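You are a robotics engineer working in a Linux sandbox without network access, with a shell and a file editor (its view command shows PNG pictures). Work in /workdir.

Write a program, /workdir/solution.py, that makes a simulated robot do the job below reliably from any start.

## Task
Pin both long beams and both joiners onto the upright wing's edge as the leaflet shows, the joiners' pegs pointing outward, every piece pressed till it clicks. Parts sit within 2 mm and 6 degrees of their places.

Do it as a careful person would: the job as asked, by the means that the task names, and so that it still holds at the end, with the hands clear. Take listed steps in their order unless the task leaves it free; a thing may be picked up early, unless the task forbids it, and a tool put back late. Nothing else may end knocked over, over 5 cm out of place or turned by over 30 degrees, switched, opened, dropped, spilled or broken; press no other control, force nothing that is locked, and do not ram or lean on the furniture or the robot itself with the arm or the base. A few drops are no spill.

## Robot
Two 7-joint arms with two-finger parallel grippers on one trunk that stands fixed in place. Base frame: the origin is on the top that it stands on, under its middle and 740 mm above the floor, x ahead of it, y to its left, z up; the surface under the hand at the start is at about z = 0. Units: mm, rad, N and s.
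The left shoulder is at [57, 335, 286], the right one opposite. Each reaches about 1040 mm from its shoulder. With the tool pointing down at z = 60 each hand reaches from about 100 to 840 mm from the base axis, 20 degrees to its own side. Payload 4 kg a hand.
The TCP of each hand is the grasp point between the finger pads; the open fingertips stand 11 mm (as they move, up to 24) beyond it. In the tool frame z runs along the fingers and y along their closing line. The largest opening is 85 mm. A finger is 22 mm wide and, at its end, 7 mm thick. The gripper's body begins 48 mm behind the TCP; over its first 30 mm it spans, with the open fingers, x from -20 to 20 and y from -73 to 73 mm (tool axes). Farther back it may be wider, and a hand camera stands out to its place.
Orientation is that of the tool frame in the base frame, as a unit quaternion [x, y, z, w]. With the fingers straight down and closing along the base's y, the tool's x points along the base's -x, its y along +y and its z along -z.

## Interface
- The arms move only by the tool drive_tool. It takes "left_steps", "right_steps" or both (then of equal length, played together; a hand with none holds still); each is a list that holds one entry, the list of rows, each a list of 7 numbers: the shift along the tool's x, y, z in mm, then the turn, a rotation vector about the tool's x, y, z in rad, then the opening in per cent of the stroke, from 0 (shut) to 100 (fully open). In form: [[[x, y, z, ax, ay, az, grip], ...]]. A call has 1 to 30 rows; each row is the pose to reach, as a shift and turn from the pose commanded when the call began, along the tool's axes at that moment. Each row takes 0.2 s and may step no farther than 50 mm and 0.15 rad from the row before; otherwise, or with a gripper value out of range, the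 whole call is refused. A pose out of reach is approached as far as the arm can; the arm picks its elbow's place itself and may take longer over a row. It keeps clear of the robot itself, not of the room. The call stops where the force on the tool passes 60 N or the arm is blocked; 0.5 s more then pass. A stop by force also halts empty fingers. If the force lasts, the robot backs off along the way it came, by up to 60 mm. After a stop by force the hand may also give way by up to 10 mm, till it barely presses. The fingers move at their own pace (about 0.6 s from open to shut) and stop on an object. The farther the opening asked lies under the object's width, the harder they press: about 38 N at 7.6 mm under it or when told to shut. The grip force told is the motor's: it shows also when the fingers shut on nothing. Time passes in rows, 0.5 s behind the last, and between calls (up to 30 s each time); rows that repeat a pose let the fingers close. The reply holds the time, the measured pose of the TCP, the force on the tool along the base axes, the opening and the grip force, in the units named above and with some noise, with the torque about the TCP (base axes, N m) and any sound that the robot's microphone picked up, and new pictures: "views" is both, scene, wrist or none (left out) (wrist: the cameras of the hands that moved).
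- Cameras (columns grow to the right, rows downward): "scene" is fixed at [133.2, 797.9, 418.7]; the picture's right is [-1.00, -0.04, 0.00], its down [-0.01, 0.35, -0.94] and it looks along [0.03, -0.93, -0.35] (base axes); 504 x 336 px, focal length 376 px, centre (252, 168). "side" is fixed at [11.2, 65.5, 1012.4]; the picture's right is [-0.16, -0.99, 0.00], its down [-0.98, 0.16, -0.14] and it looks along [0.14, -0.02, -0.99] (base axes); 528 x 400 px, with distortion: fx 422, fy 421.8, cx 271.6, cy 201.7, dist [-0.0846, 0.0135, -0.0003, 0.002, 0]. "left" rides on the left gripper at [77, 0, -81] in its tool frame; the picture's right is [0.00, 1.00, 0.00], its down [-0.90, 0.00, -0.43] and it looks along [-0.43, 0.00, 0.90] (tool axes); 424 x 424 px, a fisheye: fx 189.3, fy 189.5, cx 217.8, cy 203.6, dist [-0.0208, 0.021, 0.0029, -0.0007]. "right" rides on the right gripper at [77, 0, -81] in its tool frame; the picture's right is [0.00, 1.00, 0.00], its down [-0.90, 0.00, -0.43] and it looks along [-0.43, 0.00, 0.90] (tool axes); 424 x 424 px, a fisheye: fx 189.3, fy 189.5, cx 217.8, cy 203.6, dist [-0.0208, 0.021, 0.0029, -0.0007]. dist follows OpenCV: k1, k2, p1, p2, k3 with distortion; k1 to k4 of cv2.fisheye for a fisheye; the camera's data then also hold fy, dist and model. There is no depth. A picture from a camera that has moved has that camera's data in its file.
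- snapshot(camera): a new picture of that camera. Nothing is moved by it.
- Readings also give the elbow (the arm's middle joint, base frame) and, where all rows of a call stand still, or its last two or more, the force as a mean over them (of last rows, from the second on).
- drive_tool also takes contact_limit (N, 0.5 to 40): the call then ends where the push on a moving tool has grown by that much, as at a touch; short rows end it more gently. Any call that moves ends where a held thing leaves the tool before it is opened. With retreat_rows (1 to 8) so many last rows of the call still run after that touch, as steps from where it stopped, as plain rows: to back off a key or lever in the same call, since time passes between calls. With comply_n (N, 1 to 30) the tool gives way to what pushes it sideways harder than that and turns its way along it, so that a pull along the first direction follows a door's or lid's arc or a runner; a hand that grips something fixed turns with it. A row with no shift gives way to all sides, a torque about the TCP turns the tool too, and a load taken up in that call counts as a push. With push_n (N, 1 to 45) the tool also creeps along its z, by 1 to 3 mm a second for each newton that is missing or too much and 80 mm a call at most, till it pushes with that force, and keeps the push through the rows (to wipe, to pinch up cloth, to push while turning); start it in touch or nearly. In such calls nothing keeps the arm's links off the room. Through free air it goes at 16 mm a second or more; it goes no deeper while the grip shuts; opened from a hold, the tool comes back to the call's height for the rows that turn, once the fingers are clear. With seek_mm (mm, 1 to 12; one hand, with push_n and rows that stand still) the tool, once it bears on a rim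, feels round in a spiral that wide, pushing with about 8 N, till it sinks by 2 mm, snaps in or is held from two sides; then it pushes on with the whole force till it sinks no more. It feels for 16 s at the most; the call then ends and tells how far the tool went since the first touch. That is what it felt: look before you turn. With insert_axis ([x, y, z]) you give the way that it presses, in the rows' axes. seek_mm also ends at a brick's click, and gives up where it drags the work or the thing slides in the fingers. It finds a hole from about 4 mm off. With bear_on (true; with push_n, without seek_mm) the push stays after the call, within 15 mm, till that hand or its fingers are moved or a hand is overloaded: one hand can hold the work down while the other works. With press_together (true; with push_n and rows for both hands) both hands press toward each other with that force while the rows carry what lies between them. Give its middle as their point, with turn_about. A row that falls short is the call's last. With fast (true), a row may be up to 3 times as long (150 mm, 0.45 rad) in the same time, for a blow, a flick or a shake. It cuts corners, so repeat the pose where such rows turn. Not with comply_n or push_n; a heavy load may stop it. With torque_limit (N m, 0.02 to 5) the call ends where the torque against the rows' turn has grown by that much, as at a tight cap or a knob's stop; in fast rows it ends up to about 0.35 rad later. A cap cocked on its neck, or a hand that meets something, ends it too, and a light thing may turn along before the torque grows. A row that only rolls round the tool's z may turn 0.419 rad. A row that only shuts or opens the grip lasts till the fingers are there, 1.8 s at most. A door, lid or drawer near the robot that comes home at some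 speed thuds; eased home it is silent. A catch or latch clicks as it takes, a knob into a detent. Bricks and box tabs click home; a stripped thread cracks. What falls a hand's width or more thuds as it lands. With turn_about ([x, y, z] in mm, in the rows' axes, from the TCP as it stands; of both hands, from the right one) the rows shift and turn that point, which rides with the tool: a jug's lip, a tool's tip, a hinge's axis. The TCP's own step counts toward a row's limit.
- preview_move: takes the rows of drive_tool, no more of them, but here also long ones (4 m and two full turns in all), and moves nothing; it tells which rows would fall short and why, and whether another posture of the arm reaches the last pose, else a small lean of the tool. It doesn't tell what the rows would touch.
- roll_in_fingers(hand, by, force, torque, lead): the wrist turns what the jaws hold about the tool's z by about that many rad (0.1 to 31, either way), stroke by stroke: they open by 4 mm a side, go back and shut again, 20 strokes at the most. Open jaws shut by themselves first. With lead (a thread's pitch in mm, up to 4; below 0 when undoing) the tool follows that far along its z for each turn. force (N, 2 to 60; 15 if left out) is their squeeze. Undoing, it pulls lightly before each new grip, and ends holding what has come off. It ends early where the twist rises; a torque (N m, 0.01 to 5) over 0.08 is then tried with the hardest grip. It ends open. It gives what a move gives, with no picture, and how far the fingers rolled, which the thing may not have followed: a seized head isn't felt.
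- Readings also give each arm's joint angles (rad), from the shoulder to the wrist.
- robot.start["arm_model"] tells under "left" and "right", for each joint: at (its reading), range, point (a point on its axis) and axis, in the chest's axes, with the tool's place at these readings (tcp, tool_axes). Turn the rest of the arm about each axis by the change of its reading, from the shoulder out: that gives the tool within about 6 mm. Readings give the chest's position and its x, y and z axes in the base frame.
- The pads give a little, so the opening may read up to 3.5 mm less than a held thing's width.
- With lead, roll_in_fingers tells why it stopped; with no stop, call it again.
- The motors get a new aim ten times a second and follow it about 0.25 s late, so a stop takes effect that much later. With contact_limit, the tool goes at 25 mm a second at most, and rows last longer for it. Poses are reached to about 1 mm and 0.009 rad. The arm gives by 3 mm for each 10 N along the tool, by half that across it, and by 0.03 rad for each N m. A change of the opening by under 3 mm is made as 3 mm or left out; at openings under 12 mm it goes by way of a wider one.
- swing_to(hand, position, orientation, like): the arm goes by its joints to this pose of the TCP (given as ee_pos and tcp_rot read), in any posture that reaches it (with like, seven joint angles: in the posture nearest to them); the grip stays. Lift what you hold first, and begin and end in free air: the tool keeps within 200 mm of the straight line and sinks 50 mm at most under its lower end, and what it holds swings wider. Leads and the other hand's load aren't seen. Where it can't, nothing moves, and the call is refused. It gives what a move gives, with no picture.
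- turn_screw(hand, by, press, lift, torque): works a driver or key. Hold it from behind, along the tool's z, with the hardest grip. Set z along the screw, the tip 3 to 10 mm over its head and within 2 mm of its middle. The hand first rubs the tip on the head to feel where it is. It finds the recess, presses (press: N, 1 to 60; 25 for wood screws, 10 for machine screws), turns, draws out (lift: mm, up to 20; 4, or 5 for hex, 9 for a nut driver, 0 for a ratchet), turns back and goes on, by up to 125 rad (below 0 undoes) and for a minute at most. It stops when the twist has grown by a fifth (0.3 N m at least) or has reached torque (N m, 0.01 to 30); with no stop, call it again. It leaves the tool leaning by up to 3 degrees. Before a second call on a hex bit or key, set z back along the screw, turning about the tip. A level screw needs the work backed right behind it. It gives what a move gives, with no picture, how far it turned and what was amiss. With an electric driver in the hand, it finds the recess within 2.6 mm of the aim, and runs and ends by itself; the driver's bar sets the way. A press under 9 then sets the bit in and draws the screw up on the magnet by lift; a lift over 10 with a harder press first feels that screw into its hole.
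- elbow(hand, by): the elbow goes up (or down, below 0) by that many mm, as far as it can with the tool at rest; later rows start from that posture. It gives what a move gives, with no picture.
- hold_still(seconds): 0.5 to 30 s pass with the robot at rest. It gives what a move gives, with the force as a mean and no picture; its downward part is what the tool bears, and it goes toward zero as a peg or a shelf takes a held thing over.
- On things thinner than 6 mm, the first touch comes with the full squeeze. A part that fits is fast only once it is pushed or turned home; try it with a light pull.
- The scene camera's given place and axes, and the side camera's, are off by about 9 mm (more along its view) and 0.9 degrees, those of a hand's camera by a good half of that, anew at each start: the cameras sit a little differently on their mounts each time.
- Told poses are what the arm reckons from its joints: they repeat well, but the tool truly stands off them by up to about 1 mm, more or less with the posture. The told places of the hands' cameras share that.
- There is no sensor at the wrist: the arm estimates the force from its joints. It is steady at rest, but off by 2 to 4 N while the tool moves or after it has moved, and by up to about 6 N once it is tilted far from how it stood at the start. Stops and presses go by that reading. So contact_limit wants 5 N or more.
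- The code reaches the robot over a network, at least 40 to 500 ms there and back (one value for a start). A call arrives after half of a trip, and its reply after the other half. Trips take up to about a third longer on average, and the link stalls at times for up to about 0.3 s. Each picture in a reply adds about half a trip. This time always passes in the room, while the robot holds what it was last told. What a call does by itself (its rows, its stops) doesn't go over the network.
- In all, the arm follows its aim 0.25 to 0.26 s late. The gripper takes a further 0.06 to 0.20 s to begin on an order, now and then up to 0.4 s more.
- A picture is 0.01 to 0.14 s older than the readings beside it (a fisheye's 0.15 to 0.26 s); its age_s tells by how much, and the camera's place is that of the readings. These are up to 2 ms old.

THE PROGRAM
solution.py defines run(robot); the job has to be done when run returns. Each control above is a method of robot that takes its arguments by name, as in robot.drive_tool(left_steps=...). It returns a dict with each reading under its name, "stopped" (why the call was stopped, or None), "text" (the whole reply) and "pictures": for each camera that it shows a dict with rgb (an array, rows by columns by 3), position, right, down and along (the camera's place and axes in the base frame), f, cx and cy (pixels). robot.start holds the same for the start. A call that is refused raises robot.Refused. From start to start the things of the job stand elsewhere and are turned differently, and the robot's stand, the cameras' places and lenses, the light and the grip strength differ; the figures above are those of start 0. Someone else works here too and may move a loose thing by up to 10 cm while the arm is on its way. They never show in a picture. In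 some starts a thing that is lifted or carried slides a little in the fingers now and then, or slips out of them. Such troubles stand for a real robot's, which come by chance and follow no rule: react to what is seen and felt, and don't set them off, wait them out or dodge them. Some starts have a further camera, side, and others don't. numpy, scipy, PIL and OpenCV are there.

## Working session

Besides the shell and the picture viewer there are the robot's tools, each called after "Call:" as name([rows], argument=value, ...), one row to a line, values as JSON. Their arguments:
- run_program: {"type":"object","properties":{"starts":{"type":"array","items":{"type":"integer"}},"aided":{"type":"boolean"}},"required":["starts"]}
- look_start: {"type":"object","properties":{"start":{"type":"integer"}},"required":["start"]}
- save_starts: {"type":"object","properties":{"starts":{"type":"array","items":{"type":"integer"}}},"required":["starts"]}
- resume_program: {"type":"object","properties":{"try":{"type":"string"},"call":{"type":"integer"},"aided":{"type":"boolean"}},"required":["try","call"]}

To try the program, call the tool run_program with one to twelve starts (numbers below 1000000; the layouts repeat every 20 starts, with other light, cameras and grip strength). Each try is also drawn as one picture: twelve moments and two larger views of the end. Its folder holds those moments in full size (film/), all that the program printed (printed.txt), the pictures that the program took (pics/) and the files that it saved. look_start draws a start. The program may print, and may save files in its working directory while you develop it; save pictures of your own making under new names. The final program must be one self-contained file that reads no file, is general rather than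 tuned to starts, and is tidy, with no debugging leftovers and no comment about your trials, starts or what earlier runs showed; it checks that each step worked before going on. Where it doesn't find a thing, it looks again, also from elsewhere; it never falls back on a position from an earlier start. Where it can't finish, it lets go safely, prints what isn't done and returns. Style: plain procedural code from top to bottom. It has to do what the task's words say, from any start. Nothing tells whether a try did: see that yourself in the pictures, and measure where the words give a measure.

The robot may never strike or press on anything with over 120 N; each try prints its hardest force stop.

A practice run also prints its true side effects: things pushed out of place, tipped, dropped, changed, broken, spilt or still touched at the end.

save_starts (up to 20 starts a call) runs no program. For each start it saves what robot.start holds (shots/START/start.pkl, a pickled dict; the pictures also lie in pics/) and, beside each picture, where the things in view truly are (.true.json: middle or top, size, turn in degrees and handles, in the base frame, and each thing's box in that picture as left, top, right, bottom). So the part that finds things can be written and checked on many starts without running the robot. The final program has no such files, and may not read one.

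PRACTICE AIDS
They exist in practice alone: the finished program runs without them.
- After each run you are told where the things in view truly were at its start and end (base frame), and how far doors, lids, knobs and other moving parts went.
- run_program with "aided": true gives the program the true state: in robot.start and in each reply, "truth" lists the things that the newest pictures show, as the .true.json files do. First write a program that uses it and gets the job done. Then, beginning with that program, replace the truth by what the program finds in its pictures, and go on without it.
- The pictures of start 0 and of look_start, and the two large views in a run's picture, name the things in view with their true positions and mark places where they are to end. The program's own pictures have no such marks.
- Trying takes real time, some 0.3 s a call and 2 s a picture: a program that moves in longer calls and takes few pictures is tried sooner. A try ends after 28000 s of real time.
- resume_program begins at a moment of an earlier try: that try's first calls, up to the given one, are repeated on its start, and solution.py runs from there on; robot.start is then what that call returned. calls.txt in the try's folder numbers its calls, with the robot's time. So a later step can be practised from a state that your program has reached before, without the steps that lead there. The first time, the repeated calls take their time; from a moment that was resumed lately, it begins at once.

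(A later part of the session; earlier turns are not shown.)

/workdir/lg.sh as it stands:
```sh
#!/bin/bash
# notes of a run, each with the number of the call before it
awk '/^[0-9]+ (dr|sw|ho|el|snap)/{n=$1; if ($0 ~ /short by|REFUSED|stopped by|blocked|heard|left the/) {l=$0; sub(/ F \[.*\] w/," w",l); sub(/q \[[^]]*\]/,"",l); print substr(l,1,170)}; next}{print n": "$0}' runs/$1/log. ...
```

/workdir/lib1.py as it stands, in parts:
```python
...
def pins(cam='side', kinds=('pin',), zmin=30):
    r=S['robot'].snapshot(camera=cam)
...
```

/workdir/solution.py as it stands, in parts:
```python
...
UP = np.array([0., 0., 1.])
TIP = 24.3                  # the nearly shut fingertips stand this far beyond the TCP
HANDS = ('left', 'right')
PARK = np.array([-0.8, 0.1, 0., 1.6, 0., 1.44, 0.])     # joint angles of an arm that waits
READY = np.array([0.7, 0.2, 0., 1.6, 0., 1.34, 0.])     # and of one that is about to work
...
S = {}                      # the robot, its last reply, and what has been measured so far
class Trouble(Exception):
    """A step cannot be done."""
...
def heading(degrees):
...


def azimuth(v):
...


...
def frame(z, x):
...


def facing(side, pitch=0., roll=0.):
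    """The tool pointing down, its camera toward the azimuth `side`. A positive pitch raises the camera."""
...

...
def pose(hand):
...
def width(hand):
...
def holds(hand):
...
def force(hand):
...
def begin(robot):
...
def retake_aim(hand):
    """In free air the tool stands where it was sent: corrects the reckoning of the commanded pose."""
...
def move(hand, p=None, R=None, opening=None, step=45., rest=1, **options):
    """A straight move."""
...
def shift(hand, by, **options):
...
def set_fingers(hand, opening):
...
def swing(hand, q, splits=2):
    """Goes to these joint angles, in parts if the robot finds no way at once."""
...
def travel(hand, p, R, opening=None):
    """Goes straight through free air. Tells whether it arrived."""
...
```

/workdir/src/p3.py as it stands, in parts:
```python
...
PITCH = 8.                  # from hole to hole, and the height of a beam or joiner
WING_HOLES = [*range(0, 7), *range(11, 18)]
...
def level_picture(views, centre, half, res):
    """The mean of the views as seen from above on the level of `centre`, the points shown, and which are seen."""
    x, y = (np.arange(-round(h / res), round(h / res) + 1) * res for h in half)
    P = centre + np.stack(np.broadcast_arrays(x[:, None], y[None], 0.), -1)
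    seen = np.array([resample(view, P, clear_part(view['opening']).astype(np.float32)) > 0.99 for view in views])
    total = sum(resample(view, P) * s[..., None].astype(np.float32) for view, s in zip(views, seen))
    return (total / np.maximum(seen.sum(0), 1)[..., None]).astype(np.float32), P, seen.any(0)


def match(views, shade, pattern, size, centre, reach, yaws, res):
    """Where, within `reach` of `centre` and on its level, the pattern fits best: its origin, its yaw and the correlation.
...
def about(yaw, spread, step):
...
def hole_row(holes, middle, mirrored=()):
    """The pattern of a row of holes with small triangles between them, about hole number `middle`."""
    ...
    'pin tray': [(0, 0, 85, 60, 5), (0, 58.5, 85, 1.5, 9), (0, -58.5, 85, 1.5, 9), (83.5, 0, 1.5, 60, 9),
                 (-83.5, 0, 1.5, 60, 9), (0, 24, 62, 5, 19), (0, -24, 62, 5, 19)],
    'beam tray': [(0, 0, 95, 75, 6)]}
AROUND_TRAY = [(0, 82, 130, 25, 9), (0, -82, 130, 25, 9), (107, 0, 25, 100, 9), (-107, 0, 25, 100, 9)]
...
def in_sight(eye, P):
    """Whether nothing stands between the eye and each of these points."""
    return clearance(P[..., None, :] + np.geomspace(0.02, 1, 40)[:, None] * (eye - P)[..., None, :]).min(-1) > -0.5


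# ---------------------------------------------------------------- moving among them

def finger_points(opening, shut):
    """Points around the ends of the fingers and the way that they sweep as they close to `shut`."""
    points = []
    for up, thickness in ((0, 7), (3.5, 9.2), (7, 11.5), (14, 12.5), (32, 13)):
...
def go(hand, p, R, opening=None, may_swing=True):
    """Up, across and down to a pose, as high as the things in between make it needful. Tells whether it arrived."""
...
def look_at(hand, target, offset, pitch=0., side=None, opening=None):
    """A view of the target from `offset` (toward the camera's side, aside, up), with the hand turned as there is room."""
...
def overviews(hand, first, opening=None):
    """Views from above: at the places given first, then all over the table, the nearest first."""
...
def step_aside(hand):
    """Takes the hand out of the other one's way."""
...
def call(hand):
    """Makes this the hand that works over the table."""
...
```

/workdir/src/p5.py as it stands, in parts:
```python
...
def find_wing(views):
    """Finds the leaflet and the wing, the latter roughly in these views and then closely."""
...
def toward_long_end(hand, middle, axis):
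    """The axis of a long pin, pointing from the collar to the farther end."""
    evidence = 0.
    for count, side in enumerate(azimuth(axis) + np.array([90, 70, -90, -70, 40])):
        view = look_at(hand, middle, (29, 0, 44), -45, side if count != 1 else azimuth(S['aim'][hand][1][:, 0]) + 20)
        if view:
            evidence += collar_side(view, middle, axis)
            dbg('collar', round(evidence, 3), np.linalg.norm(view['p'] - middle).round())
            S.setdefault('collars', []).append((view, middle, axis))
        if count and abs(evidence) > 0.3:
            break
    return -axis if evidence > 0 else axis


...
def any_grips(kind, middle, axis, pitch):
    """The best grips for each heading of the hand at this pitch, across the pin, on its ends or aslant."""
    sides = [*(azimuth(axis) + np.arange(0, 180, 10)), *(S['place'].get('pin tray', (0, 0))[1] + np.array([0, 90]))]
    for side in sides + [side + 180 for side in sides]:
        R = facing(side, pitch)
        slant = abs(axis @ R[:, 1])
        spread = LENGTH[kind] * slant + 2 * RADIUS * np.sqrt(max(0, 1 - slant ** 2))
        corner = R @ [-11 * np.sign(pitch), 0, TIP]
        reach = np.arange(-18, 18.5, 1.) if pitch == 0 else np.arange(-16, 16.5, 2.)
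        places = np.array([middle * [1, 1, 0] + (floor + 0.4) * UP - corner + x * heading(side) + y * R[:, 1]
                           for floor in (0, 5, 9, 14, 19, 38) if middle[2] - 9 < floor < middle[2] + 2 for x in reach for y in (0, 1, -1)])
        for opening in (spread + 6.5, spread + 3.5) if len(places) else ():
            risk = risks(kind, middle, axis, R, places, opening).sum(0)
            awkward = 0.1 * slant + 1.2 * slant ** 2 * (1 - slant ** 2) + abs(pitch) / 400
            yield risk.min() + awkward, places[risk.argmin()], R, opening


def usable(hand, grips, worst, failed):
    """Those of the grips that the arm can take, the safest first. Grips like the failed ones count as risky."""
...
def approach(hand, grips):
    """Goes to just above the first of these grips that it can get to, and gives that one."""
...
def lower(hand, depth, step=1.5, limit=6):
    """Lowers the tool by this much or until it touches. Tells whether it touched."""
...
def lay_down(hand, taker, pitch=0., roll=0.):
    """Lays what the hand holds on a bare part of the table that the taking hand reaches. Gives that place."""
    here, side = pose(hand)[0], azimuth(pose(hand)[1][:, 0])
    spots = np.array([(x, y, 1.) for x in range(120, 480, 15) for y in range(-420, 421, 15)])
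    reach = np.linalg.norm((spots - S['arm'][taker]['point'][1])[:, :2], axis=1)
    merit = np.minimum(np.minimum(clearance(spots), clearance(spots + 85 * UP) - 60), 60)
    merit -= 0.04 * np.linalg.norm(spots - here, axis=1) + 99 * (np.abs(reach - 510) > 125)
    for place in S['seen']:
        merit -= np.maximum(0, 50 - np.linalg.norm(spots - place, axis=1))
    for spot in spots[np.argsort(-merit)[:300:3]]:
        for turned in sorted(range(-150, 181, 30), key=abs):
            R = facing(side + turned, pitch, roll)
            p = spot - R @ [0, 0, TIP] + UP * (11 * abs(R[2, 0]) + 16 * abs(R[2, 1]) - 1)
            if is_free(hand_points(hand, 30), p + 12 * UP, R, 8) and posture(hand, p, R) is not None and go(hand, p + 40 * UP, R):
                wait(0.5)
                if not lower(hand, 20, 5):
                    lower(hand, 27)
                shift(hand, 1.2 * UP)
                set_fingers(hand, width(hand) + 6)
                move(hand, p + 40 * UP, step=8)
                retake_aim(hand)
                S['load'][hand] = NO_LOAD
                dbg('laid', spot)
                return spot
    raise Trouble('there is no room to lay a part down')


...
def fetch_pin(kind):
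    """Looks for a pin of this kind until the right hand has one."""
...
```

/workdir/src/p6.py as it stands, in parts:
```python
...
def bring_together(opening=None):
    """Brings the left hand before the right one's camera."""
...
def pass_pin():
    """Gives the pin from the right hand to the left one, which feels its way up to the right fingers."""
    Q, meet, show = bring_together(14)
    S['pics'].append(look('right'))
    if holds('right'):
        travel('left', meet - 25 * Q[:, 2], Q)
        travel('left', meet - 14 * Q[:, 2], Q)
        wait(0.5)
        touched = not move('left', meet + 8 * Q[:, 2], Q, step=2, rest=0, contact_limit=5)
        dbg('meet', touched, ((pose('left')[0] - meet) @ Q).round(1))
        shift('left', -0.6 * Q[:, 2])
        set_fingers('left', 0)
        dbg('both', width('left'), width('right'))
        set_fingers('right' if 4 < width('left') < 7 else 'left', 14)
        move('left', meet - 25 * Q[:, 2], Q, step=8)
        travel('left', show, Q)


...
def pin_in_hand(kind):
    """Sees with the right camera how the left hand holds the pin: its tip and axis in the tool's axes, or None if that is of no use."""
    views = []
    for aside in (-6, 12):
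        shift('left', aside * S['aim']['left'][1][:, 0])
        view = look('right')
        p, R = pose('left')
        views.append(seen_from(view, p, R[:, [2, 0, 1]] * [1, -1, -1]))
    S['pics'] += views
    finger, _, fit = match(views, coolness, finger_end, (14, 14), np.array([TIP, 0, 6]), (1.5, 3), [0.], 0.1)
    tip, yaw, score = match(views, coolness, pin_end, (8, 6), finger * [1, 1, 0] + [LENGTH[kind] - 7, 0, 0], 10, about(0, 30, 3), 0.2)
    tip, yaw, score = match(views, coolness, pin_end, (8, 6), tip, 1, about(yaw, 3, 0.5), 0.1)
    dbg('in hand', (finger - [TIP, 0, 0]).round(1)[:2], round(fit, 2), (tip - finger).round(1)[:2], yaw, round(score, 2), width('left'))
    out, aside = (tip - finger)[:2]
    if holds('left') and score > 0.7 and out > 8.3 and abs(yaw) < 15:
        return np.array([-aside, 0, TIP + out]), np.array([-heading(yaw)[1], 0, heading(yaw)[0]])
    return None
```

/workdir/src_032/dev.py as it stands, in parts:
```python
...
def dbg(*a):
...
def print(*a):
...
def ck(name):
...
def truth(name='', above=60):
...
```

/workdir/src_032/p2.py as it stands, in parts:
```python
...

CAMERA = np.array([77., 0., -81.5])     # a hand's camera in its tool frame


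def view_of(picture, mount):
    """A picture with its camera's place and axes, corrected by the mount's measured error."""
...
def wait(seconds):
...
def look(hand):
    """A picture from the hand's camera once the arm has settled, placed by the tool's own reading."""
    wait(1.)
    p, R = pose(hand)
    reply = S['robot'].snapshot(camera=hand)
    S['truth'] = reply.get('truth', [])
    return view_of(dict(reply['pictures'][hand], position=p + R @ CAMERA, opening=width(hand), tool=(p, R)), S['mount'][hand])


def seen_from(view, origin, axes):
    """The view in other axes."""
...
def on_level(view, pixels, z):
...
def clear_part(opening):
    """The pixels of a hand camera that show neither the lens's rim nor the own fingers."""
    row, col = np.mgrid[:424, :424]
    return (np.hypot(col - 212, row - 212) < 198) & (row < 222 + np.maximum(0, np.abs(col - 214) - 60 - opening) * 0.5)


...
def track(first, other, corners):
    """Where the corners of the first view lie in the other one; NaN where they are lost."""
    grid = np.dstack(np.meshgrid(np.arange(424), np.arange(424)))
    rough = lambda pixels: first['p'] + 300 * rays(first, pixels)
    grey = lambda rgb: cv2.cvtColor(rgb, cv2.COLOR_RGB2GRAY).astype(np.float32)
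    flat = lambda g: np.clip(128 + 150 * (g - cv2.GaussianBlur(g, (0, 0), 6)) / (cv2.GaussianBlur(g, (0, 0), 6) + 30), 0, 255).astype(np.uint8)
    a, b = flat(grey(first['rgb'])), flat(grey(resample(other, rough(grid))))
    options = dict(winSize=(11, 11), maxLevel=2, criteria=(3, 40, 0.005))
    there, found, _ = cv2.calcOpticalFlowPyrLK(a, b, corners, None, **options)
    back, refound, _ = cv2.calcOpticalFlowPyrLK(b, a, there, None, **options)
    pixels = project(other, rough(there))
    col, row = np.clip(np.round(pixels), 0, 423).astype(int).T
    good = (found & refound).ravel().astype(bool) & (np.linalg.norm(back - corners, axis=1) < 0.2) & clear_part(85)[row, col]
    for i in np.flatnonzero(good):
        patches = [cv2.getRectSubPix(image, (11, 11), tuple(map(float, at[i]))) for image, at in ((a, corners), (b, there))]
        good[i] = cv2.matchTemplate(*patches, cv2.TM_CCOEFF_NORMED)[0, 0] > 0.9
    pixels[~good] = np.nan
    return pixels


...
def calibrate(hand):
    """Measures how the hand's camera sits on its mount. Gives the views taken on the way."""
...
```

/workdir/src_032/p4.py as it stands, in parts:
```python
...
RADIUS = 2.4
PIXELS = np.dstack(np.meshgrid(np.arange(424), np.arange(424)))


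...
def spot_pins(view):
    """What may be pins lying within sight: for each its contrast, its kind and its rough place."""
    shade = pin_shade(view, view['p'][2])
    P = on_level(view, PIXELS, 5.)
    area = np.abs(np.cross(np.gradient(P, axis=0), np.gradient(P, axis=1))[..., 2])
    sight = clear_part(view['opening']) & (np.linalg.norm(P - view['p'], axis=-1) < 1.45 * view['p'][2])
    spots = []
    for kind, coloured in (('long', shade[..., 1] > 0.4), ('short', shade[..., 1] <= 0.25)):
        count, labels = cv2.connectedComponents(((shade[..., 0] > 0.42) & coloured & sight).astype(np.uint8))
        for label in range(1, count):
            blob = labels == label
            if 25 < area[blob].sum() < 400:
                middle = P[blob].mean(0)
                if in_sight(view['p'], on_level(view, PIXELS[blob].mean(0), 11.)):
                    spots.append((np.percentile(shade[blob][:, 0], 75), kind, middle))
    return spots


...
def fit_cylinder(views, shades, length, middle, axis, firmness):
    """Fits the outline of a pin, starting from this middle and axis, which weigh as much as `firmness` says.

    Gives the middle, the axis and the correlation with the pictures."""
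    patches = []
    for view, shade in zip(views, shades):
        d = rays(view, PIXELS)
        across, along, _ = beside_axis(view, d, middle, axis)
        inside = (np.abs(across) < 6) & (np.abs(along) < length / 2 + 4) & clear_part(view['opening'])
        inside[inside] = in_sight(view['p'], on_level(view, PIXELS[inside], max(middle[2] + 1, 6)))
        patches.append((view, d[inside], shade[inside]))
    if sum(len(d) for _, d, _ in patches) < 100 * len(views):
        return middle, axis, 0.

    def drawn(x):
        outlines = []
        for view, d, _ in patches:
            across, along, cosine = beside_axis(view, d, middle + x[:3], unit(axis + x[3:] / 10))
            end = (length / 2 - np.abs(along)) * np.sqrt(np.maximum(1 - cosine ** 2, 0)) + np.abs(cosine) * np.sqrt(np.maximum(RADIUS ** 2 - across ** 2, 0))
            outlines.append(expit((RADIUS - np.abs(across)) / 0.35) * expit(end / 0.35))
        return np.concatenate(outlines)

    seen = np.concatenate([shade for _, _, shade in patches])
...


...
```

```bash
cd /workdir && cat > src/p7.py <<'E'


# ---------------------------------------------------------------- beams and joiners

DEPTH = 6.5                 # the fingertips reach this far down the sides of a beam or joiner
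LEVELS = (20., 13., 8.)     # the height of its top on the ribs of its tray, on the tray's floor and on the table


def match_part(kind, views, near, reach, yaws, res, levels):
    """The best fit of a beam's or joiner's top on one of these levels."""
    shade, pattern, size, below = (darkness, beam_top, (72, 4), 0) if kind == 'beam' else (redness, joiner_top, (15, 6), 2)
    fits = [match(views, shade, pattern, size, np.r_[near[:2], z - below], reach, yaws, res) for z in levels]
    middle, yaw, score = max(fits, key=lambda fit: fit[2])
    return middle + below * UP, yaw, score


def take_part(kind, middle, yaw, along):
    """Measures the beam or joiner lying there and takes it, `along` mm from its middle. Tells whether the hand has it."""
    views = [look_at('left', middle, (0, aside, 115), side=yaw, opening=16) for aside in (-18, 18)]
    if None in views:
        return False
    middle, yaw, score = match_part(kind, views, middle, 20, about(yaw, 16, 1), 0.5, LEVELS)
    middle, yaw, score = match_part(kind, views, middle, 1, about(yaw, 2, 0.2), 0.1, [middle[2]])
    dbg(kind, middle.round(1), round(yaw, 1), round(score, 2), [t for t in truth(kind, 0) if np.linalg.norm(t[1] - middle) < 12])
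    if kind == 'beam':      # its ends are alike
        yaw += 180 * (np.cos(np.radians(yaw - azimuth(views[-1]['tool'][1][:, 0]))) < 0)
    R = facing(yaw)
    p = middle + along * heading(yaw) + (TIP - DEPTH) * UP
    if score < 0.55 or not (go('left', p + 25 * UP, R, 16) and travel('left', p + 10 * UP, R)):
        return False
    if middle[2] == LEVELS[0] and kind == 'beam':
        S['place'].setdefault('beam tray', (middle, yaw))
    wait(0.5)
    if not lower('left', 10, 3):
        wait(0.5)
        set_fingers('left', 0)
        if not 6.5 < width('left') < 8.6:
            set_fingers('left', 16)
    move('left', p + 30 * UP, R, step=8)
    retake_aim('left')
    dbg('width', width('left'))
    return holds('left')


def fetch_part(kind, along):
    """Looks for a beam or joiner until the left hand has one."""
    call('left')
    wing = S['place']['wing']
    middle = wing[0] + 260 * heading(wing[1])
    for view in overviews('left', [middle + offset for offset in ([20, 0, 0], [20, 50, 0], [70, 0, 0])], 16):
        yaws = about(-90, 90, 1.5) if kind == 'beam' else about(-90, 180, 10)
        place, yaw, score = match_part(kind, [uncovered(view)], view['p'], 130, yaws, 1., LEVELS)
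        dbg('rough', place.round(1), yaw, round(score, 2))
        if score > 0.5 and take_part(kind, place, yaw, along):
            ends = (-60 - along, 60 - along) if kind == 'beam' else (-4, 12)
            S['load']['left'] = np.array([(x, 0, TIP + 2) for x in np.linspace(*ends, 13)])
            return
    raise Trouble('no %s is to be found' % kind)


# ---------------------------------------------------------------- the work on the wing's edge

def hole(k, level=0):
    """The mouth of hole k on the wing's edge, or of the same hole so many beams higher."""
    middle, yaw = S['place']['wing']
    return middle + (k - 8.5) * PITCH * heading(yaw) + level * PITCH * UP


def measure_edge(asides=(0,)):
    """Measures where the edge stands now, by the holes of the wing or of the topmost beam. Gives the views."""
    level = len(S['beams'])
    k = S['beams'][-1] if level else 8.5
    pattern = beam_top if level else hole_row([k for k in WING_HOLES if k not in S['pins']], 8.5, range(7))
    for higher in (0, 0, 50, 0):
        before, yaw = hole(k, level), S['place']['wing'][1]
        views = [look_at('left', hole(k + more, level), (0, aside, 146 + higher), side=yaw) for more in (5, -5) for aside in asides]
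        views = [view for view in views if view]
        if not views:
            break
        near = match(views, darkness, pattern, (73, 4), before, 5, about(yaw, 2, 0.5), 0.5)
        far = match(views, darkness, pattern, (73, 4), before, 110, about(yaw, 20, 1), 0.5)
        middle, yaw, score = far if far[2] > near[2] + 0.05 else near
        middle, yaw, score = match(views, darkness, pattern, (73, 4), middle, 1, about(yaw, 0.8, 0.1), 0.1)
        dbg('edge', (middle - before).round(1), (middle - (k - 8.5) * PITCH * heading(yaw)).round(1), round(yaw, 1), round(score, 2), round(near[2], 2), round(far[2], 2))
        if score > 0.42:
            S['place']['wing'] = middle - (k - 8.5) * PITCH * heading(yaw) - level * PITCH * UP, yaw
            if np.linalg.norm(middle - before) < 6:
                return views
    raise Trouble('the edge of the wing is not to be found')


SEARCH = [(0, 0), (0.9, 0), (-0.9, 0), (0, 0.8), (0, -0.8), (1.8, 0), (-1.8, 0), (0.9, 0.8), (-0.9, -0.8), (0.9, -0.8), (-0.9, 0.8)]


def put_on(p, R, free, most):
    """Brings what the left hand holds home to the pose p, the last `free` mm in its hole or on its pins.

    It presses with up to `most` N, and only once the part has gone in. Tells whether it clicked."""
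    clicks, rim = S['clicks'], p[2] + PITCH - 0.3
    for offset in SEARCH:
        above = p + R[:, :2] @ offset + (free + 4) * UP
        if not ((offset != (0, 0) or go('left', above + 12 * UP, R)) and travel('left', above, R) and holds('left')):
            break
        wait(1.)
        lower('left', free + 4)
        height = pose('left')[0][2]
        dbg('down', offset, (pose('left')[0] - p).round(1), force('left'), width('left'))
        for _ in range(24 if height < rim - 1.3 else 0):
            if S['clicks'] > clicks or force('left')[2] > most or not holds('left'):
                break
            shift('left', -0.8 * UP)
        dbg('pushed', (S['aim']['left'][0] - p).round(1)[2], (pose('left')[0] - p).round(1), force('left'), width('left'))
        if S['clicks'] > clicks:
            return True
        deep = pose('left')[0][2] < p[2] + 2
        rim = max(rim, min(height, p[2] + PITCH + 2))
        move('left', above, R, step=6)
        if deep:
            break
    return False


def let_go():
    """Takes the pressure off, opens the left hand and lifts it clear."""
    here = pose('left')[0]
    move('left', np.r_[S['aim']['left'][0][:2], here[2] - 0.5])
    set_fingers('left', width('left') + 8)
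    move('left', here + 30 * UP, step=8)
    retake_aim('left')


def set_pin(kind, k):
    """Presses a pin into hole k of the topmost layer."""
    misses = 0
    for attempt in range(10):
        if holds('left'):
            bring_together()
        else:
            fetch_pin(kind)
            pass_pin()
        pin = pin_in_hand(kind) if holds('left') else None
        if pin is not None:
            tip, axis = pin
            S['load']['left'] = tip[None]
            call('left')
            measure_edge()
            R = facing(S['place']['wing'][1]) @ frame(axis, np.array([1., 0, 0])).T
            if holds('left') and put_on(hole(k, len(S['beams']) - 1) - R @ tip, R, 8, 18):
                S['pins'].append(k)
                return let_go()
            misses += 1
        for hand in HANDS:
            if holds(hand) and (pin is None or misses % 2 == 0):
                call(hand)
                lay_down(hand, 'right', 35 * (hand == 'left'))
    raise Trouble('the %s pin does not click' % kind)


def beam_slide(views, along):
    """How far the beam has slid along the left fingers since they took it `along` mm from its middle."""
    views = [seen_from(view, view['tool'][0], view['tool'][1] * [1, -1, -1]) for view in views[-2:]]
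    middle, _, score = match_part('beam', views, np.array([-along, 0]), (12, 2.5), [0.], 0.15, [DEPTH - TIP])
    dbg('in hand', middle.round(1), round(score, 2))
    return middle[0] + along if score > 0.35 and abs(middle[0] + along) > 1.2 else 0.


def set_beam(first, gripped):
    """Presses a beam onto the pins, its first hole over hole `first`, holding it over hole `gripped`."""
    along, level = (gripped - first - 7) * PITCH, len(S['beams'])
    for attempt in range(5):
        fetch_part('beam', along)
        slide = beam_slide(measure_edge((-27, 27)), along)
        R = facing(S['place']['wing'][1])
        if holds('left') and put_on(hole(gripped, level + 1) - R @ [slide, 0, TIP - DEPTH], R, 16 - 8 * level, 30):
            S['beams'].append(first + 7)
            return let_go()
        if holds('left'):
            lay_down('left', 'left')
    raise Trouble('the beam does not click')


def set_joiner(k, level, turned):
    """Presses a joiner onto the pin in hole k, over so many beams, its peg turned this far from the way that the holes count."""
    for attempt in range(5):
        fetch_part('joiner', 0)
        measure_edge()
        R = facing(S['place']['wing'][1] + turned)
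        if holds('left') and put_on(hole(k, level + 1) + (TIP - DEPTH) * UP, R, 16 - 8 * level, 24):
            return let_go()
        if holds('left'):
            lay_down('left', 'left')
    raise Trouble('the joiner does not click')
E
cat > src/p8.py <<'E'


# ---------------------------------------------------------------- the job

LEAFLET = [     # the holes count from the wing's left end
    ('the long pin in the first hole', set_pin, ('long', 0)),
    ('the long pin in the last hole', set_pin, ('long', 17)),
    ('the short pin left of the notch', set_pin, ('short', 6)),
    ('the short pin right of the notch', set_pin, ('short', 11)),
    ('the lower beam', set_beam, (0, 4)),
    ('the right joiner', set_joiner, (17, 0, 0)),
    ('the left short pin in the lower beam', set_pin, ('short', 3)),
    ('the right short pin in the lower beam', set_pin, ('short', 14)),
    ('the upper beam', set_beam, (3, 10)),
    ('the left joiner', set_joiner, (0, 1, 180))]


def get_ready():
    """Measures both hand cameras and finds the wing."""
    for hand in HANDS:
        move(hand, np.r_[pose(hand)[0][:2], 400])
    if not (swing('right', PARK) and swing('left', READY + [0, 0, 0, 0, 0, 0, 1.5])):
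        raise Trouble('the arms cannot get ready')
    find_wing(calibrate('left'))
    call('right')
    calibrate('right')


def clear_hands():
    """Lays down what is still held and takes both hands away from the work."""
    for hand in HANDS:
        try:
            if holds(hand):
                call(hand)
                lay_down(hand, hand)
            if 'wing' in S['place']:
                step_aside(hand)
        except (Trouble, S['robot'].Refused) as trouble:
            print('The %s hand is not clear: %s.' % (hand, trouble))


def run(robot):
    begin(robot)
    steps = list(LEAFLET)
    try:
        get_ready()
        while steps:
            _, step, arguments = steps[0]
            ck('===== %s %s' % (step.__name__, arguments))
            step(*arguments)
            del steps[0]
        print('All ten pieces have clicked home.')
    except (Trouble, robot.Refused) as trouble:
        print('Stopped, since %s. Not done: %s.' % (trouble, ', '.join(name for name, _, _ in steps)))
    clear_hands()
E
python - <<'E'
from tmp.ed import *
sub('src/p2.py',"    S['truth'] = reply.get('truth', [])\n","    dbg_truth(reply)\n")
sub('src/p2.py',"    return view_of(dict(reply['pictures'][hand], position=p + R @ CAMERA, opening=width(hand), tool=(p, R)), S['mount'][hand])",
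"    picture = dict(reply['pictures'][hand], position=p + R @ CAMERA, clear=clear_part(width(hand)), tool=(p, R))\n    return view_of(picture, S['mount'][hand])")
sub('src/p3.py',"clear_part(view['opening']).astype","view['clear'].astype")
sub('src/p4.py',"sight = clear_part(view['opening']) &","sight = view['clear'] &")
sub('src/p4.py',"& clear_part(view['opening'])\n","& view['clear']\n")
sub('src/p4.py',"PIXELS = np.dstack(np.meshgrid(np.arange(424), np.arange(424)))\n","")
sub('src/p2.py',"# a hand's camera in its tool frame\n","# a hand's camera in its tool frame\nPIXELS = np.dstack(np.meshgrid(np.arange(424), np.arange(424)))\n")
sub('src/p2.py',"    grid = np.dstack(np.meshgrid(np.arange(424), np.arange(424)))\n","")
sub('src/p2.py',"rough(grid)","rough(PIXELS)")
sub('src/p2.py',"    row, col = np.mgrid[:424, :424]\n","    col, row = PIXELS[..., 0], PIXELS[..., 1]\n")
sub('src/p3.py',"""(eye - P)[..., None, :]).min(-1) > -0.5
""","""(eye - P)[..., None, :]).min(-1) > -0.5


def uncovered(view):
    \"\"\"The view without the parts where the wing, the leaflet or the robot hide the table.\"\"\"
    free = in_sight(view['p'], on_level(view, PIXELS[2::4, 2::4], 40.)).astype(np.uint8)
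    return dict(view, clear=view['clear'] & (cv2.resize(cv2.erode(free, None), (424, 424)) > 0))
""")
sub('src/p3.py',"'beam tray': [(0, 0, 95, 75, 6)]}","'beam tray': [(0, 0, 100, 115, 1.5)]}")
sub('src/p5.py',"            S.setdefault('collars', []).append((view, middle, axis))\n","")
sub('src/p6.py',"    S['pics'].append(look('right'))\n","")
sub('src/p6.py',"    S['pics'] += views\n","")
s=open('src/dev.py').read()
s+='''def dbg_truth(reply): S['truth'] = reply.get('truth', [])
'''
open('src/dev.py','w').write(s)
E
grep -n "opening'\]" src/p*.py; cat > mk.sh <<'E'
#!/bin/bash
# dev build: sources, an optional experiment, and the logging wrapper
cat src/p[0-8].py $1 src/dev.py > solution.py && python -m py_compile solution.py && python -m pyflakes solution.py 2>/dev/null | grep -v redefinition
E
chmod +x mk.sh; ./mk.sh; python -c "import pyflakes" 
```

```text
Traceback (most recent call last):
  File "<string>", line 1, in <module>
    import pyflakes
ModuleNotFoundError: No module named 'pyflakes'
```

```bash
cd /workdir && python - <<'E'
from tmp.ed import *
cut('src/p7.py','def take_part','def fetch_part','''def take_part(kind, middle, yaw, along):
    """Measures the beam or joiner lying there and takes it, `along` mm from its middle. Tells whether the hand has it."""
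    views = [look_at('left', middle, (0, aside, 115), side=yaw, opening=16) for aside in (-18, 18)]
    if None in views:
        return False
    middle, yaw, score = match_part(kind, views, middle, 20, about(yaw, 16, 1), 0.5, LEVELS)
    middle, yaw, score = match_part(kind, views, middle, 1, about(yaw, 2, 0.2), 0.1, [middle[2]])
    dbg(kind, middle.round(1), round(yaw, 1), round(score, 2), [t for t in truth(kind, 0) if np.linalg.norm(t[1] - middle) < 12])
    grips = [(0, middle + along * heading(side) + (TIP - DEPTH) * UP, facing(side), 16.) for side in (yaw, yaw + 180)]
    grip = score > 0.55 and approach('left', usable('left', grips, 1, []))
    if not grip:
        return False
    if middle[2] == LEVELS[0] and kind == 'beam':
        S['place'].setdefault('beam tray', (middle, yaw))
    p, R = grip
    S['peg'] = round(R[:, 0] @ heading(yaw))      # whether a joiner's peg points along the tool's x or against it
    S['load']['left'] = np.outer(np.linspace(-60, 60, 13) - along if kind == 'beam' else [-12, 12], [1, 0, 0]) + [0, 0, TIP + 2]
    wait(0.5)
    if not lower('left', 16, 3):
        wait(0.5)
        set_fingers('left', 0)
        if not 6.5 < width('left') < 8.6:
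            set_fingers('left', 16)
    move('left', p + 30 * UP, R, step=8)
    retake_aim('left')
    dbg('width', width('left'))
    return holds('left')


''')
sub('src/p7.py',"""            ends = (-60 - along, 60 - along) if kind == 'beam' else (-4, 12)
            S['load']['left'] = np.array([(x, 0, TIP + 2) for x in np.linspace(*ends, 13)])
""","")
sub('src/p7.py',"for view in views[-2:]]","for view in views]")
sub('src/p7.py',"R = facing(S['place']['wing'][1] + turned)","R = facing(S['place']['wing'][1] + 90 - 90 * outward * S['peg'])")
sub('src/p7.py',"def set_joiner(k, level, turned):","def set_joiner(k, level, outward):")
sub('src/p7.py',"its peg turned this far from the way that the holes count.","its peg the way that the holes count (1) or against it (-1).")
sub('src/p8.py',"(17, 0, 0)","(17, 0, 1)")
sub('src/p8.py',"(0, 1, 180)","(0, 1, -1)")
sub('src/p3.py',"""(0, -24, 62, 5, 19)],
    'beam tray': [(0, 0, 100, 115, 1.5)]}""","(0, -24, 62, 5, 19)]}")
sub('src/p5.py',"""    for spot in spots[np.argsort""","""    if 'beam tray' in S['place']:
        merit -= np.maximum(0, 230 - np.linalg.norm(spots - S['place']['beam tray'][0], axis=1))
    for spot in spots[np.argsort""")
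E
./mk.sh
```

```text
(no output)
```

Call:
run_program(starts=[3,4,7,9,13,15,18,19], aided=true)

```text
start 3: the program ran to its end; ended at 1619 s after 954 calls; force stops 0; side effects: none; picture: runs/033_start3/film.png
truly, at the start (base frame, mm): long pin middle [248.0, 108.0, 8.0], turned -67.0 degrees; long pin middle [223.0, 205.0, 8.0], turned -21.0 degrees; short pin middle [206.0, 228.0, 3.0], turned 143.0 degrees; short pin middle [273.0, 121.0, 8.0], turned -18.0 degrees; short pin middle [223.0, 108.0, 8.0], turned 68.0 degrees; short pin middle [317.0, 149.0, 8.0], turned -92.0 degrees; long beam middle [275.0, -307.0, 16.0], turned -93.0 degrees; long beam middle [315.0, -309.0, 16.0], turned -93.0 degrees; joiner middle [240.0, -271.0, 16.0], turned -93.0 degrees; joiner middle [237.0, -341.0, 16.0], turned -93.0 degrees; wing leaflet middle [534.0, 0.0, 133.0], turned -73.0 degrees; upright wing middle [250.0, -60.0, 58.0], turned -90.0 degrees; pin tray middle [270.0, 180.0, 10.0], turned -90.0 degrees; beam tray middle [279.0, -307.0, 7.0], turned -93.0 degrees; slotted holder middle [250.0, -60.0, 19.0], turned -90.0 degrees
truly, at the end (base frame, mm): long pin middle [250.0, -124.0, 105.0], turned 33.0 degrees; long pin middle [250.0, 12.0, 106.0], turned 139.0 degrees; short pin middle [250.0, -100.0, 110.0], turned -19.0 degrees; long beam middle [250.0, -44.0, 106.0], turned -90.0 degrees; long beam middle [250.0, -68.0, 114.0], turned -90.0 degrees; joiner middle [250.0, 16.0, 114.0], turned 91.0 degrees; joiner middle [250.0, -128.0, 106.0], turned -89.0 degrees; beam tray middle [279.0, -307.0, 7.0], turned -93.0 degrees
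All ten pieces have clicked home.

start 4: the program ran to its end; ended at 1501 s after 909 calls; force stops 0; side effects: none; picture: runs/033_start4/film.png
truly, at the start (base frame, mm): long pin middle [310.0, 265.0, 8.0], turned 7.0 degrees; long pin middle [225.0, 359.0, 8.0], turned -50.0 degrees; long beam middle [276.0, -160.0, 16.0], turned -90.0 degrees; long beam middle [316.0, -160.0, 16.0], turned -90.0 degrees; joiner middle [240.0, -126.0, 16.0], turned -90.0 degrees; joiner middle [240.0, -196.0, 16.0], turned -90.0 degrees; wing leaflet middle [561.0, 43.0, 133.0], turned -79.0 degrees; upright wing middle [250.0, 90.0, 58.0], turned -90.0 degrees; slotted holder middle [250.0, 90.0, 19.0], turned -90.0 degrees; beam tray middle [280.0, -160.0, 7.0], turned -90.0 degrees; pin tray middle [262.0, 326.0, 10.0], turned -93.0 degrees
truly, at the end (base frame, mm): long pin middle [250.0, 26.0, 105.0], turned 32.0 degrees; long pin middle [250.0, 162.0, 106.0], turned 109.0 degrees; short pin middle [250.0, 50.0, 110.0], turned -46.0 degrees; long beam middle [250.0, 82.0, 114.0], turned -90.0 degrees; long beam middle [250.0, 106.0, 106.0], turned -90.0 degrees; joiner middle [250.0, 166.0, 114.0], turned 90.0 degrees; joiner middle [250.0, 21.0, 106.0], turned -88.0 degrees; pin tray middle [263.0, 325.0, 10.0], turned -93.0 degrees
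All ten pieces have clicked home.

start 7: the program ran to its end; ended at 1172 s after 623 calls; force stops 0; side effects: none; picture: runs/033_start7/film.png
truly, at the start (base frame, mm): long pin middle [265.0, 322.0, 8.0], turned -25.0 degrees; long pin middle [260.0, 276.0, 8.0], turned 108.0 degrees; short pin middle [152.0, 361.0, 3.0], turned -68.0 degrees; long beam middle [227.0, -210.0, 16.0], turned -90.0 degrees; long beam middle [267.0, -210.0, 16.0], turned -90.0 degrees; joiner middle [190.0, -176.0, 16.0], turned -90.0 degrees; joiner middle [190.0, -246.0, 16.0], turned -90.0 degrees; wing leaflet middle [516.0, 39.0, 133.0], turned -85.0 degrees; upright wing middle [200.0, 40.0, 58.0], turned -90.0 degrees; slotted holder middle [200.0, 40.0, 19.0], turned -90.0 degrees
truly, at the end (base frame, mm): long pin middle [200.0, 113.0, 107.0], turned -101.0 degrees; long pin middle [200.0, -23.0, 106.0], turned -163.0 degrees; short pin middle [200.0, 64.0, 102.0], turned -44.0 degrees; long beam middle [227.0, -210.0, 16.0], turned -90.0 degrees; long beam middle [267.0, -210.0, 16.0], turned -90.0 degrees
Stopped, since the hands cannot get together. Not done: the short pin right of the notch, the lower beam, the right joiner, the left short pin in the lower beam, the right short pin in the lower beam, the upper beam, the left joiner.

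start 9: the program ran to its end; ended at 1785 s after 953 calls; force stops 0; side effects: none; picture: runs/033_start9/film.png
truly, at the start (base frame, mm): long pin middle [289.0, 287.0, 3.0], turned 52.0 degrees; long pin middle [203.0, 274.0, 3.0], turned 146.0 degrees; short pin middle [222.0, 219.0, 8.0], turned -110.0 degrees; short pin middle [245.0, 89.0, 3.0], turned 133.0 degrees; short pin middle [273.0, 241.0, 8.0], turned 138.0 degrees; long beam middle [277.0, -310.0, 16.0], turned -90.0 degrees; long beam middle [317.0, -310.0, 16.0], turned -90.0 degrees; joiner middle [240.0, -276.0, 16.0], turned -90.0 degrees; wing leaflet middle [515.0, -104.0, 133.0], turned -101.0 degrees; upright wing middle [250.0, -60.0, 58.0], turned -90.0 degrees; slotted holder middle [250.0, -60.0, 19.0], turned -90.0 degrees; pin tray middle [270.0, 180.0, 10.0], turned -90.0 degrees; beam tray middle [280.0, -310.0, 7.0], turned -90.0 degrees
truly, at the end (base frame, mm): long pin middle [250.0, 12.0, 106.0], turned -77.0 degrees; long beam middle [250.0, -68.0, 114.0], turned -90.0 degrees; long beam middle [250.0, -44.0, 106.0], turned -90.0 degrees; beam tray middle [294.0, -315.0, 7.0], turned -93.0 degrees
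Stopped, since no joiner is to be found. Not done: the left joiner.

start 13: the program ran to its end; ended at 3317 s after 1829 calls; force stops 0; side effects: none; picture: runs/033_start13/film.png
truly, at the start (base frame, mm): long pin middle [213.0, 144.0, 10.0], turned 52.0 degrees; long pin middle [282.0, 266.0, 10.0], turned -61.0 degrees; short pin middle [218.0, 255.0, 12.0], turned 5.0 degrees; short pin middle [194.0, 230.0, 3.0], turned -70.0 degrees; short pin middle [230.0, 226.0, 8.0], turned 121.0 degrees; long beam middle [277.0, -310.0, 16.0], turned -90.0 degrees; long beam middle [317.0, -310.0, 16.0], turned -90.0 degrees; joiner middle [240.0, -276.0, 16.0], turned -90.0 degrees; joiner middle [240.0, -346.0, 16.0], turned -90.0 degrees; wing leaflet middle [521.0, -189.0, 133.0], turned -85.0 degrees; upright wing middle [250.0, -60.0, 58.0], turned -90.0 degrees; beam tray middle [280.0, -310.0, 7.0], turned -90.0 degrees; pin tray middle [269.0, 191.0, 10.0], turned -97.0 degrees; slotted holder middle [250.0, -60.0, 19.0], turned -90.0 degrees
truly, at the end (base frame, mm): long pin middle [250.0, 12.0, 106.0], turned 116.0 degrees; long pin middle [250.0, -124.0, 106.0], turned -109.0 degrees; short pin middle [250.0, -100.0, 110.0], turned -135.0 degrees; long beam middle [250.0, -44.0, 106.0], turned -90.0 degrees; long beam middle [250.0, -68.0, 114.0], turned -90.0 degrees; joiner middle [250.0, 17.0, 114.0], turned 90.0 degrees; joiner middle [250.0, -128.0, 106.0], turned -90.0 degrees; beam tray middle [280.0, -310.0, 7.0], turned -90.0 degrees
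All ten pieces have clicked home.

start 15: the program ran to its end; ended at 2372 s after 1316 calls; force stops 0; side effects: none; picture: runs/033_start15/film.png
truly, at the start (base frame, mm): long pin middle [253.0, 227.0, 8.0], turned -3.0 degrees; long pin middle [221.0, 306.0, 8.0], turned 1.0 degrees; short pin middle [349.0, 197.0, 3.0], turned -141.0 degrees; short pin middle [321.0, 343.0, 8.0], turned 20.0 degrees; short pin middle [306.0, 221.0, 8.0], turned -89.0 degrees; long beam middle [276.0, -210.0, 16.0], turned -90.0 degrees; long beam middle [316.0, -210.0, 16.0], turned -90.0 degrees; wing leaflet middle [538.0, -50.0, 133.0], turned -93.0 degrees; upright wing middle [250.0, 40.0, 58.0], turned -90.0 degrees; slotted holder middle [250.0, 40.0, 19.0], turned -90.0 degrees; beam tray middle [280.0, -210.0, 7.0], turned -90.0 degrees; pin tray middle [269.0, 277.0, 10.0], turned -95.0 degrees
truly, at the end (base frame, mm): long pin middle [250.0, -25.0, 106.0], turned -43.0 degrees; long pin middle [250.0, 111.0, 106.0], turned 72.0 degrees; short pin middle [250.0, 88.0, 110.0], turned 134.0 degrees; short pin middle [250.0, 64.0, 102.0], turned 72.0 degrees; short pin middle [250.0, 24.0, 102.0], turned -45.0 degrees; short pin middle [250.0, 0.0, 110.0], turned 76.0 degrees; long beam middle [250.0, 56.0, 106.0], turned -90.0 degrees; long beam middle [250.0, 32.0, 114.0], turned -90.0 degrees; joiner middle [250.0, 116.0, 114.0], turned 89.0 degrees; joiner middle [250.0, -29.0, 106.0], turned -90.0 degrees
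All ten pieces have clicked home.

start 18: the program ran to its end; ended at 988 s after 546 calls; force stops 0; side effects: wing long0 is still touched; picture: runs/033_start18/film.png
truly, at the start (base frame, mm): long pin middle [179.0, 97.0, 8.0], turned 48.0 degrees; long pin middle [190.0, 210.0, 8.0], turned -57.0 degrees; short pin middle [185.0, 136.0, 8.0], turned -64.0 degrees; short pin middle [243.0, 59.0, 3.0], turned -91.0 degrees; long beam middle [227.0, -360.0, 16.0], turned -90.0 degrees; long beam middle [267.0, -360.0, 16.0], turned -90.0 degrees; joiner middle [190.0, -326.0, 16.0], turned -90.0 degrees; joiner middle [190.0, -396.0, 16.0], turned -90.0 degrees; wing leaflet middle [474.0, -177.0, 133.0], turned -77.0 degrees; beam tray middle [230.0, -360.0, 7.0], turned -90.0 degrees; upright wing middle [200.0, -110.0, 58.0], turned -90.0 degrees; slotted holder middle [200.0, -110.0, 19.0], turned -90.0 degrees
truly, at the end (base frame, mm): long pin middle [36.0, 12.0, 49.0], turned -9.0 degrees; long pin middle [200.0, -38.0, 106.0], turned 75.0 degrees; short pin middle [207.0, 153.0, 8.0], turned 37.0 degrees; short pin middle [167.0, 10.0, 3.0], turned -114.0 degrees; long beam middle [227.0, -360.0, 16.0], turned -90.0 degrees; long beam middle [267.0, -360.0, 16.0], turned -90.0 degrees; beam tray middle [230.0, -360.0, 7.0], turned -90.0 degrees
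Stopped, since no long pin is to be found. Not done: the long pin in the last hole, the short pin left of the notch, the short pin right of the notch, the lower beam, the right joiner, the left short pin in the lower beam, the right short pin in the lower beam, the upper beam, the left joiner.

start 19: the program ran to its end; ended at 1974 s after 1004 calls; force stops 0; side effects: none; picture: runs/033_start19/film.png
truly, at the start (base frame, mm): long pin middle [275.0, 122.0, 8.0], turned -66.0 degrees; long beam middle [276.0, -310.0, 16.0], turned -90.0 degrees; long beam middle [316.0, -310.0, 16.0], turned -90.0 degrees; joiner middle [240.0, -276.0, 16.0], turned -90.0 degrees; joiner middle [240.0, -346.0, 16.0], turned -90.0 degrees; wing leaflet middle [542.0, -35.0, 133.0], turned -79.0 degrees; upright wing middle [250.0, -60.0, 58.0], turned -90.0 degrees; pin tray middle [270.0, 180.0, 10.0], turned -90.0 degrees; beam tray middle [280.0, -310.0, 7.0], turned -90.0 degrees; slotted holder middle [250.0, -60.0, 19.0], turned -90.0 degrees
truly, at the end (base frame, mm): long pin middle [250.0, -124.0, 105.0], turned -45.0 degrees; long pin middle [250.0, 12.0, 106.0], turned 46.0 degrees; short pin middle [250.0, -100.0, 110.0], turned 114.0 degrees; long beam middle [250.0, -68.0, 114.0], turned -90.0 degrees; long beam middle [250.0, -44.0, 106.0], turned -90.0 degrees; joiner middle [250.0, 16.0, 114.0], turned 89.0 degrees; joiner middle [250.0, -128.0, 106.0], turned -90.0 degrees; beam tray middle [280.0, -310.0, 7.0], turned -90.0 degrees
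All ten pieces have clicked home.
```

```bash
cd /workdir; ./lg.sh 033_start7 | awk -F: '$1>=385 || /^[0-9]+ /' | cut -c1-170 | tail -62; tail -22 runs/033_start7/log.txt | cut -c1-230
```

```text
164 drL 298 2 [199.4,111,132.8] w 4.7 q heard: snap
249 drL 450 18 [282.9,236.9,155.9] w 0 heard: thud|stopped in row 6 (left hand): the held thing left the tool; the commanded pose is now the measured one
339 drL 628 2 [200.5,-23.8,132.7] w 4.7 q heard: snap
387: touch True [ 0. 0.2 -0.4]
390: width 6.5
390: reseat -0.13
405: tray (array([219.31275176,273.07662352,19. ]),(-90.6)) 0.8604309
411: pin short [152.3 361.9 0.6] [0.87 0.49 0.04] 0.98 [([152,361,3],-68,96)]
411: grip risk 0.69 side 129 pitch 40 open 23 [156.8 356.3 26.1]
411: grip risk 0.74 side 129 pitch 40 open 20 [156.8 356.3 26.1]
411: grip risk 0.95 side -31 pitch -20 open 23 [154. 360.9 27. ]
417: touch False [-0.4 0.2 -0.8]
419: odd width 0
421: width 4
424: tray (array([219.11275176,273.07662352,19. ]),(-90.6)) 0.8899296
431: pin short [144.3 369.3 2.6] [-0.84 0.51 0.16] 0.97 [([144,369,3],-34,84)]
434: tray (array([219.61275176,272.77662352,19. ]),(-90.6)) 0.9004678
440: pin short [144.4 369.3 2.5] [-0.84 0.52 0.14] 0.98 [([144,369,3],-34,84)]
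440: grip risk 14.18 side -12 pitch -20 open 16 [148.3 368.5 27. ]
446: touch False [ 0.1 0.4 -0.5]
449: width 5.9
456: laid [315. 135. 1.]
465: pin short [314.3 132.9 2.4] [-0.72 0.68 -0.16] 0.98 [([314,133,3],-139,96)]
465: grip risk 0.00 side 137 pitch 0 open 12 [320.8 126.7 24.7]
471: touch True [ 0.3 -0.5 -0.3]
474: width 6.5
474: reseat 0.02
485: meet True [ 0.1 -0.5 -3.8]
487: both 0 5.9
502: laid [315. 135. 1.]
505: tray (array([219.31275176,272.77662352,19. ]),(-90.6)) 0.86067283
514: pin short [319.8 141. 2.8] [ 0.39 0.9 -0.21] 0.98 [([319,141,3],149,96)]
514: grip risk 0.00 side 67 pitch 0 open 12 [316.2 132.7 24.7]
519: touch True [-0.1 -0.2 -0.5]
522: width 5.9
529: meet True [0.2 0.1 2.9]
531: both 4.7 5.9
537: held l short pin [-0.9 -0.9 27. ] -125 57
540: held l short pin [-0.6 -0.8 26.8] -125 57
540: in hand [-1.5 0.9] 0.67 [12.7 0.2] 0 0.98 4.7
548: held l short pin [-0.5 -0.1 26.6] -44 4
551: held l short pin [-0.7 -0.3 26.3] -44 4
551: edge [-0.1 0.2 0. ] [199.7 44.5 102. ] -89.9 0.74 0.74 0.74
557: down (0,0) [ 0.3 -0.7 -0.4] [-1.1 0.2 -0.2] 4.7
565 drL 1066 2 [200.5,63.5,128.8] w 4.7 q heard: snap
565: pushed -6.4 [ 0.9 -0.8 -2.2] [-1.4 1.4 11.3] 4.7
568: CK ===== set_pin ('short',11) 568
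576: tray (array([219.31275176,272.77662352,19. ]),(-90.69999999999999)) 0.8856032
585: pin short [290.9 362.1 2.1] [-0.79 0.62 -0.05] 0.96 [([290,362,3],-150,84)]
585: grip risk 0.17 side 52 pitch 20 open 22 [290.9 362.1 27. ]
590: touch False [ 0.1 0.5 -0.8]
593: width 16.1
600: laid [315. 135. 1.]
609: pin short [307.7 131.7 2.8] [-0.37 0.93 0.08] 0.97 [([308,132,3],180,84)]
609: grip risk 0.00 side -68 pitch 0 open 12 [304.4 140. 24.7]
614: touch True [ 0.2 0.2 -0.5]
617: width 6.5
617: reseat -0.13
620 swR 1164 0 [356.5,14.6,340.2] w 0 heard: thud,thud|stopped (right hand): the held thing left the tool; the commanded pose is now the measured one
620: ## Stopped,since the hands cannot get together. Not done: the short pin right of the notch,the lower beam,the right joiner,the left short pin in the lower beam,the r
608 hoR 1137 0 [274.3, 43.5, 51.3] F [-0.4, -3.2, 2.3] w 12.1 q [0.7, 0.7, -0.5, 1.9, 0.5, 0.7, -0.1]  
609 snap right
pin short [307.7 131.7   2.8] [-0.37  0.93  0.08] 0.97 [([308.0, 132.0, 3.0], 180.0, 84)]
grip risk 0.00 side -68 pitch 0 open 12 [304.4 140.   24.7]
610 drR 1143 21 [304.8, 139.9, 52.8] F [0.9, -1.1, 1.9] w 11.5 q [1.2, 0.8, 0.2, 1.5, -0.2, 0.8, -2.1]  
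611 drR 1144 2 [304.2, 139.8, 40.1] F [0.9, -1.3, 3.5] w 12.1 q   
612 hoR 1145 0 [304.2, 140.0, 40.4] F [1.0, -1.3, 3.5] w 12.1 q [1.2, 0.8, 0.2, 1.5, -0.2, 0.8, -2.1]  
613 drR 1146 3 [304.5, 139.9, 28.7] F [-0.6, -2.3, 2.1] w 11.5 q  {'contact_limit': 6} 
614 drR 1148 5 [304.6, 140.2, 24.2] F [-0.7, -3.2, 3.7] w 12.1 q  {'contact_limit': 6} stopped in row 5 (right hand): the force on the tool changed by as much as was asked; the commanded pose now lies on the row's line, as far 
touch True [ 0.2  0.2 -0.5]
615 drR 1149 2 [303.3, 140.0, 24.2] F [-1.1, -2.1, 3.3] w 12.1 q   
616 drR 1151 4 [303.4, 140.0, 24.2] F [-1.0, -2.2, 3.2] w 6.5 q   
617 drR 1153 6 [304.3, 139.9, 56.8] F [0.0, -1.4, 1.5] w 6.5 q   
width 6.5
reseat -0.13
618 drR 1154 3 [304.1, 139.8, 120.8] F [0.2, -2.3, 1.9] w 6.5 q   
619 drR 1157 8 [303.8, 139.6, 360.4] F [2.0, -1.2, 2.8] w 6.5 q [1.2, 0.5, 0.3, 1.0, -0.2, 1.7, -2.2]  
620 swR 1164 0 [356.5, 14.6, 340.2] F [-0.2, 0.6, 2.9] w 0.0 q [0.9, 0.3, 0.1, 1.3, -0.1, 1.5, 0.2]  heard: thud, thud|stopped (right hand): the held thing left the tool; the commanded pose is now the measured one
## Stopped, since the hands cannot get together. Not done: the short pin right of the notch, the lower beam, the right joiner, the left short pin in the lower beam, the right short pin in the lower beam, the upper beam, the left j
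621 drR 1165 2 [356.9, 15.5, 339.5] F [-0.3, 0.3, 2.8] w 0.0 q   
622 drR 1166 2 [356.6, 15.3, 358.9] F [0.9, -2.8, 2.4] w 0.0 q   
623 swR 1172 0 [307.6, -582.9, 354.7] F [0.8, -3.5, 1.2] w 0.0 q [-0.7, 0.1, 0.1, 1.6, -0.0, 1.4, 0.0]  
```

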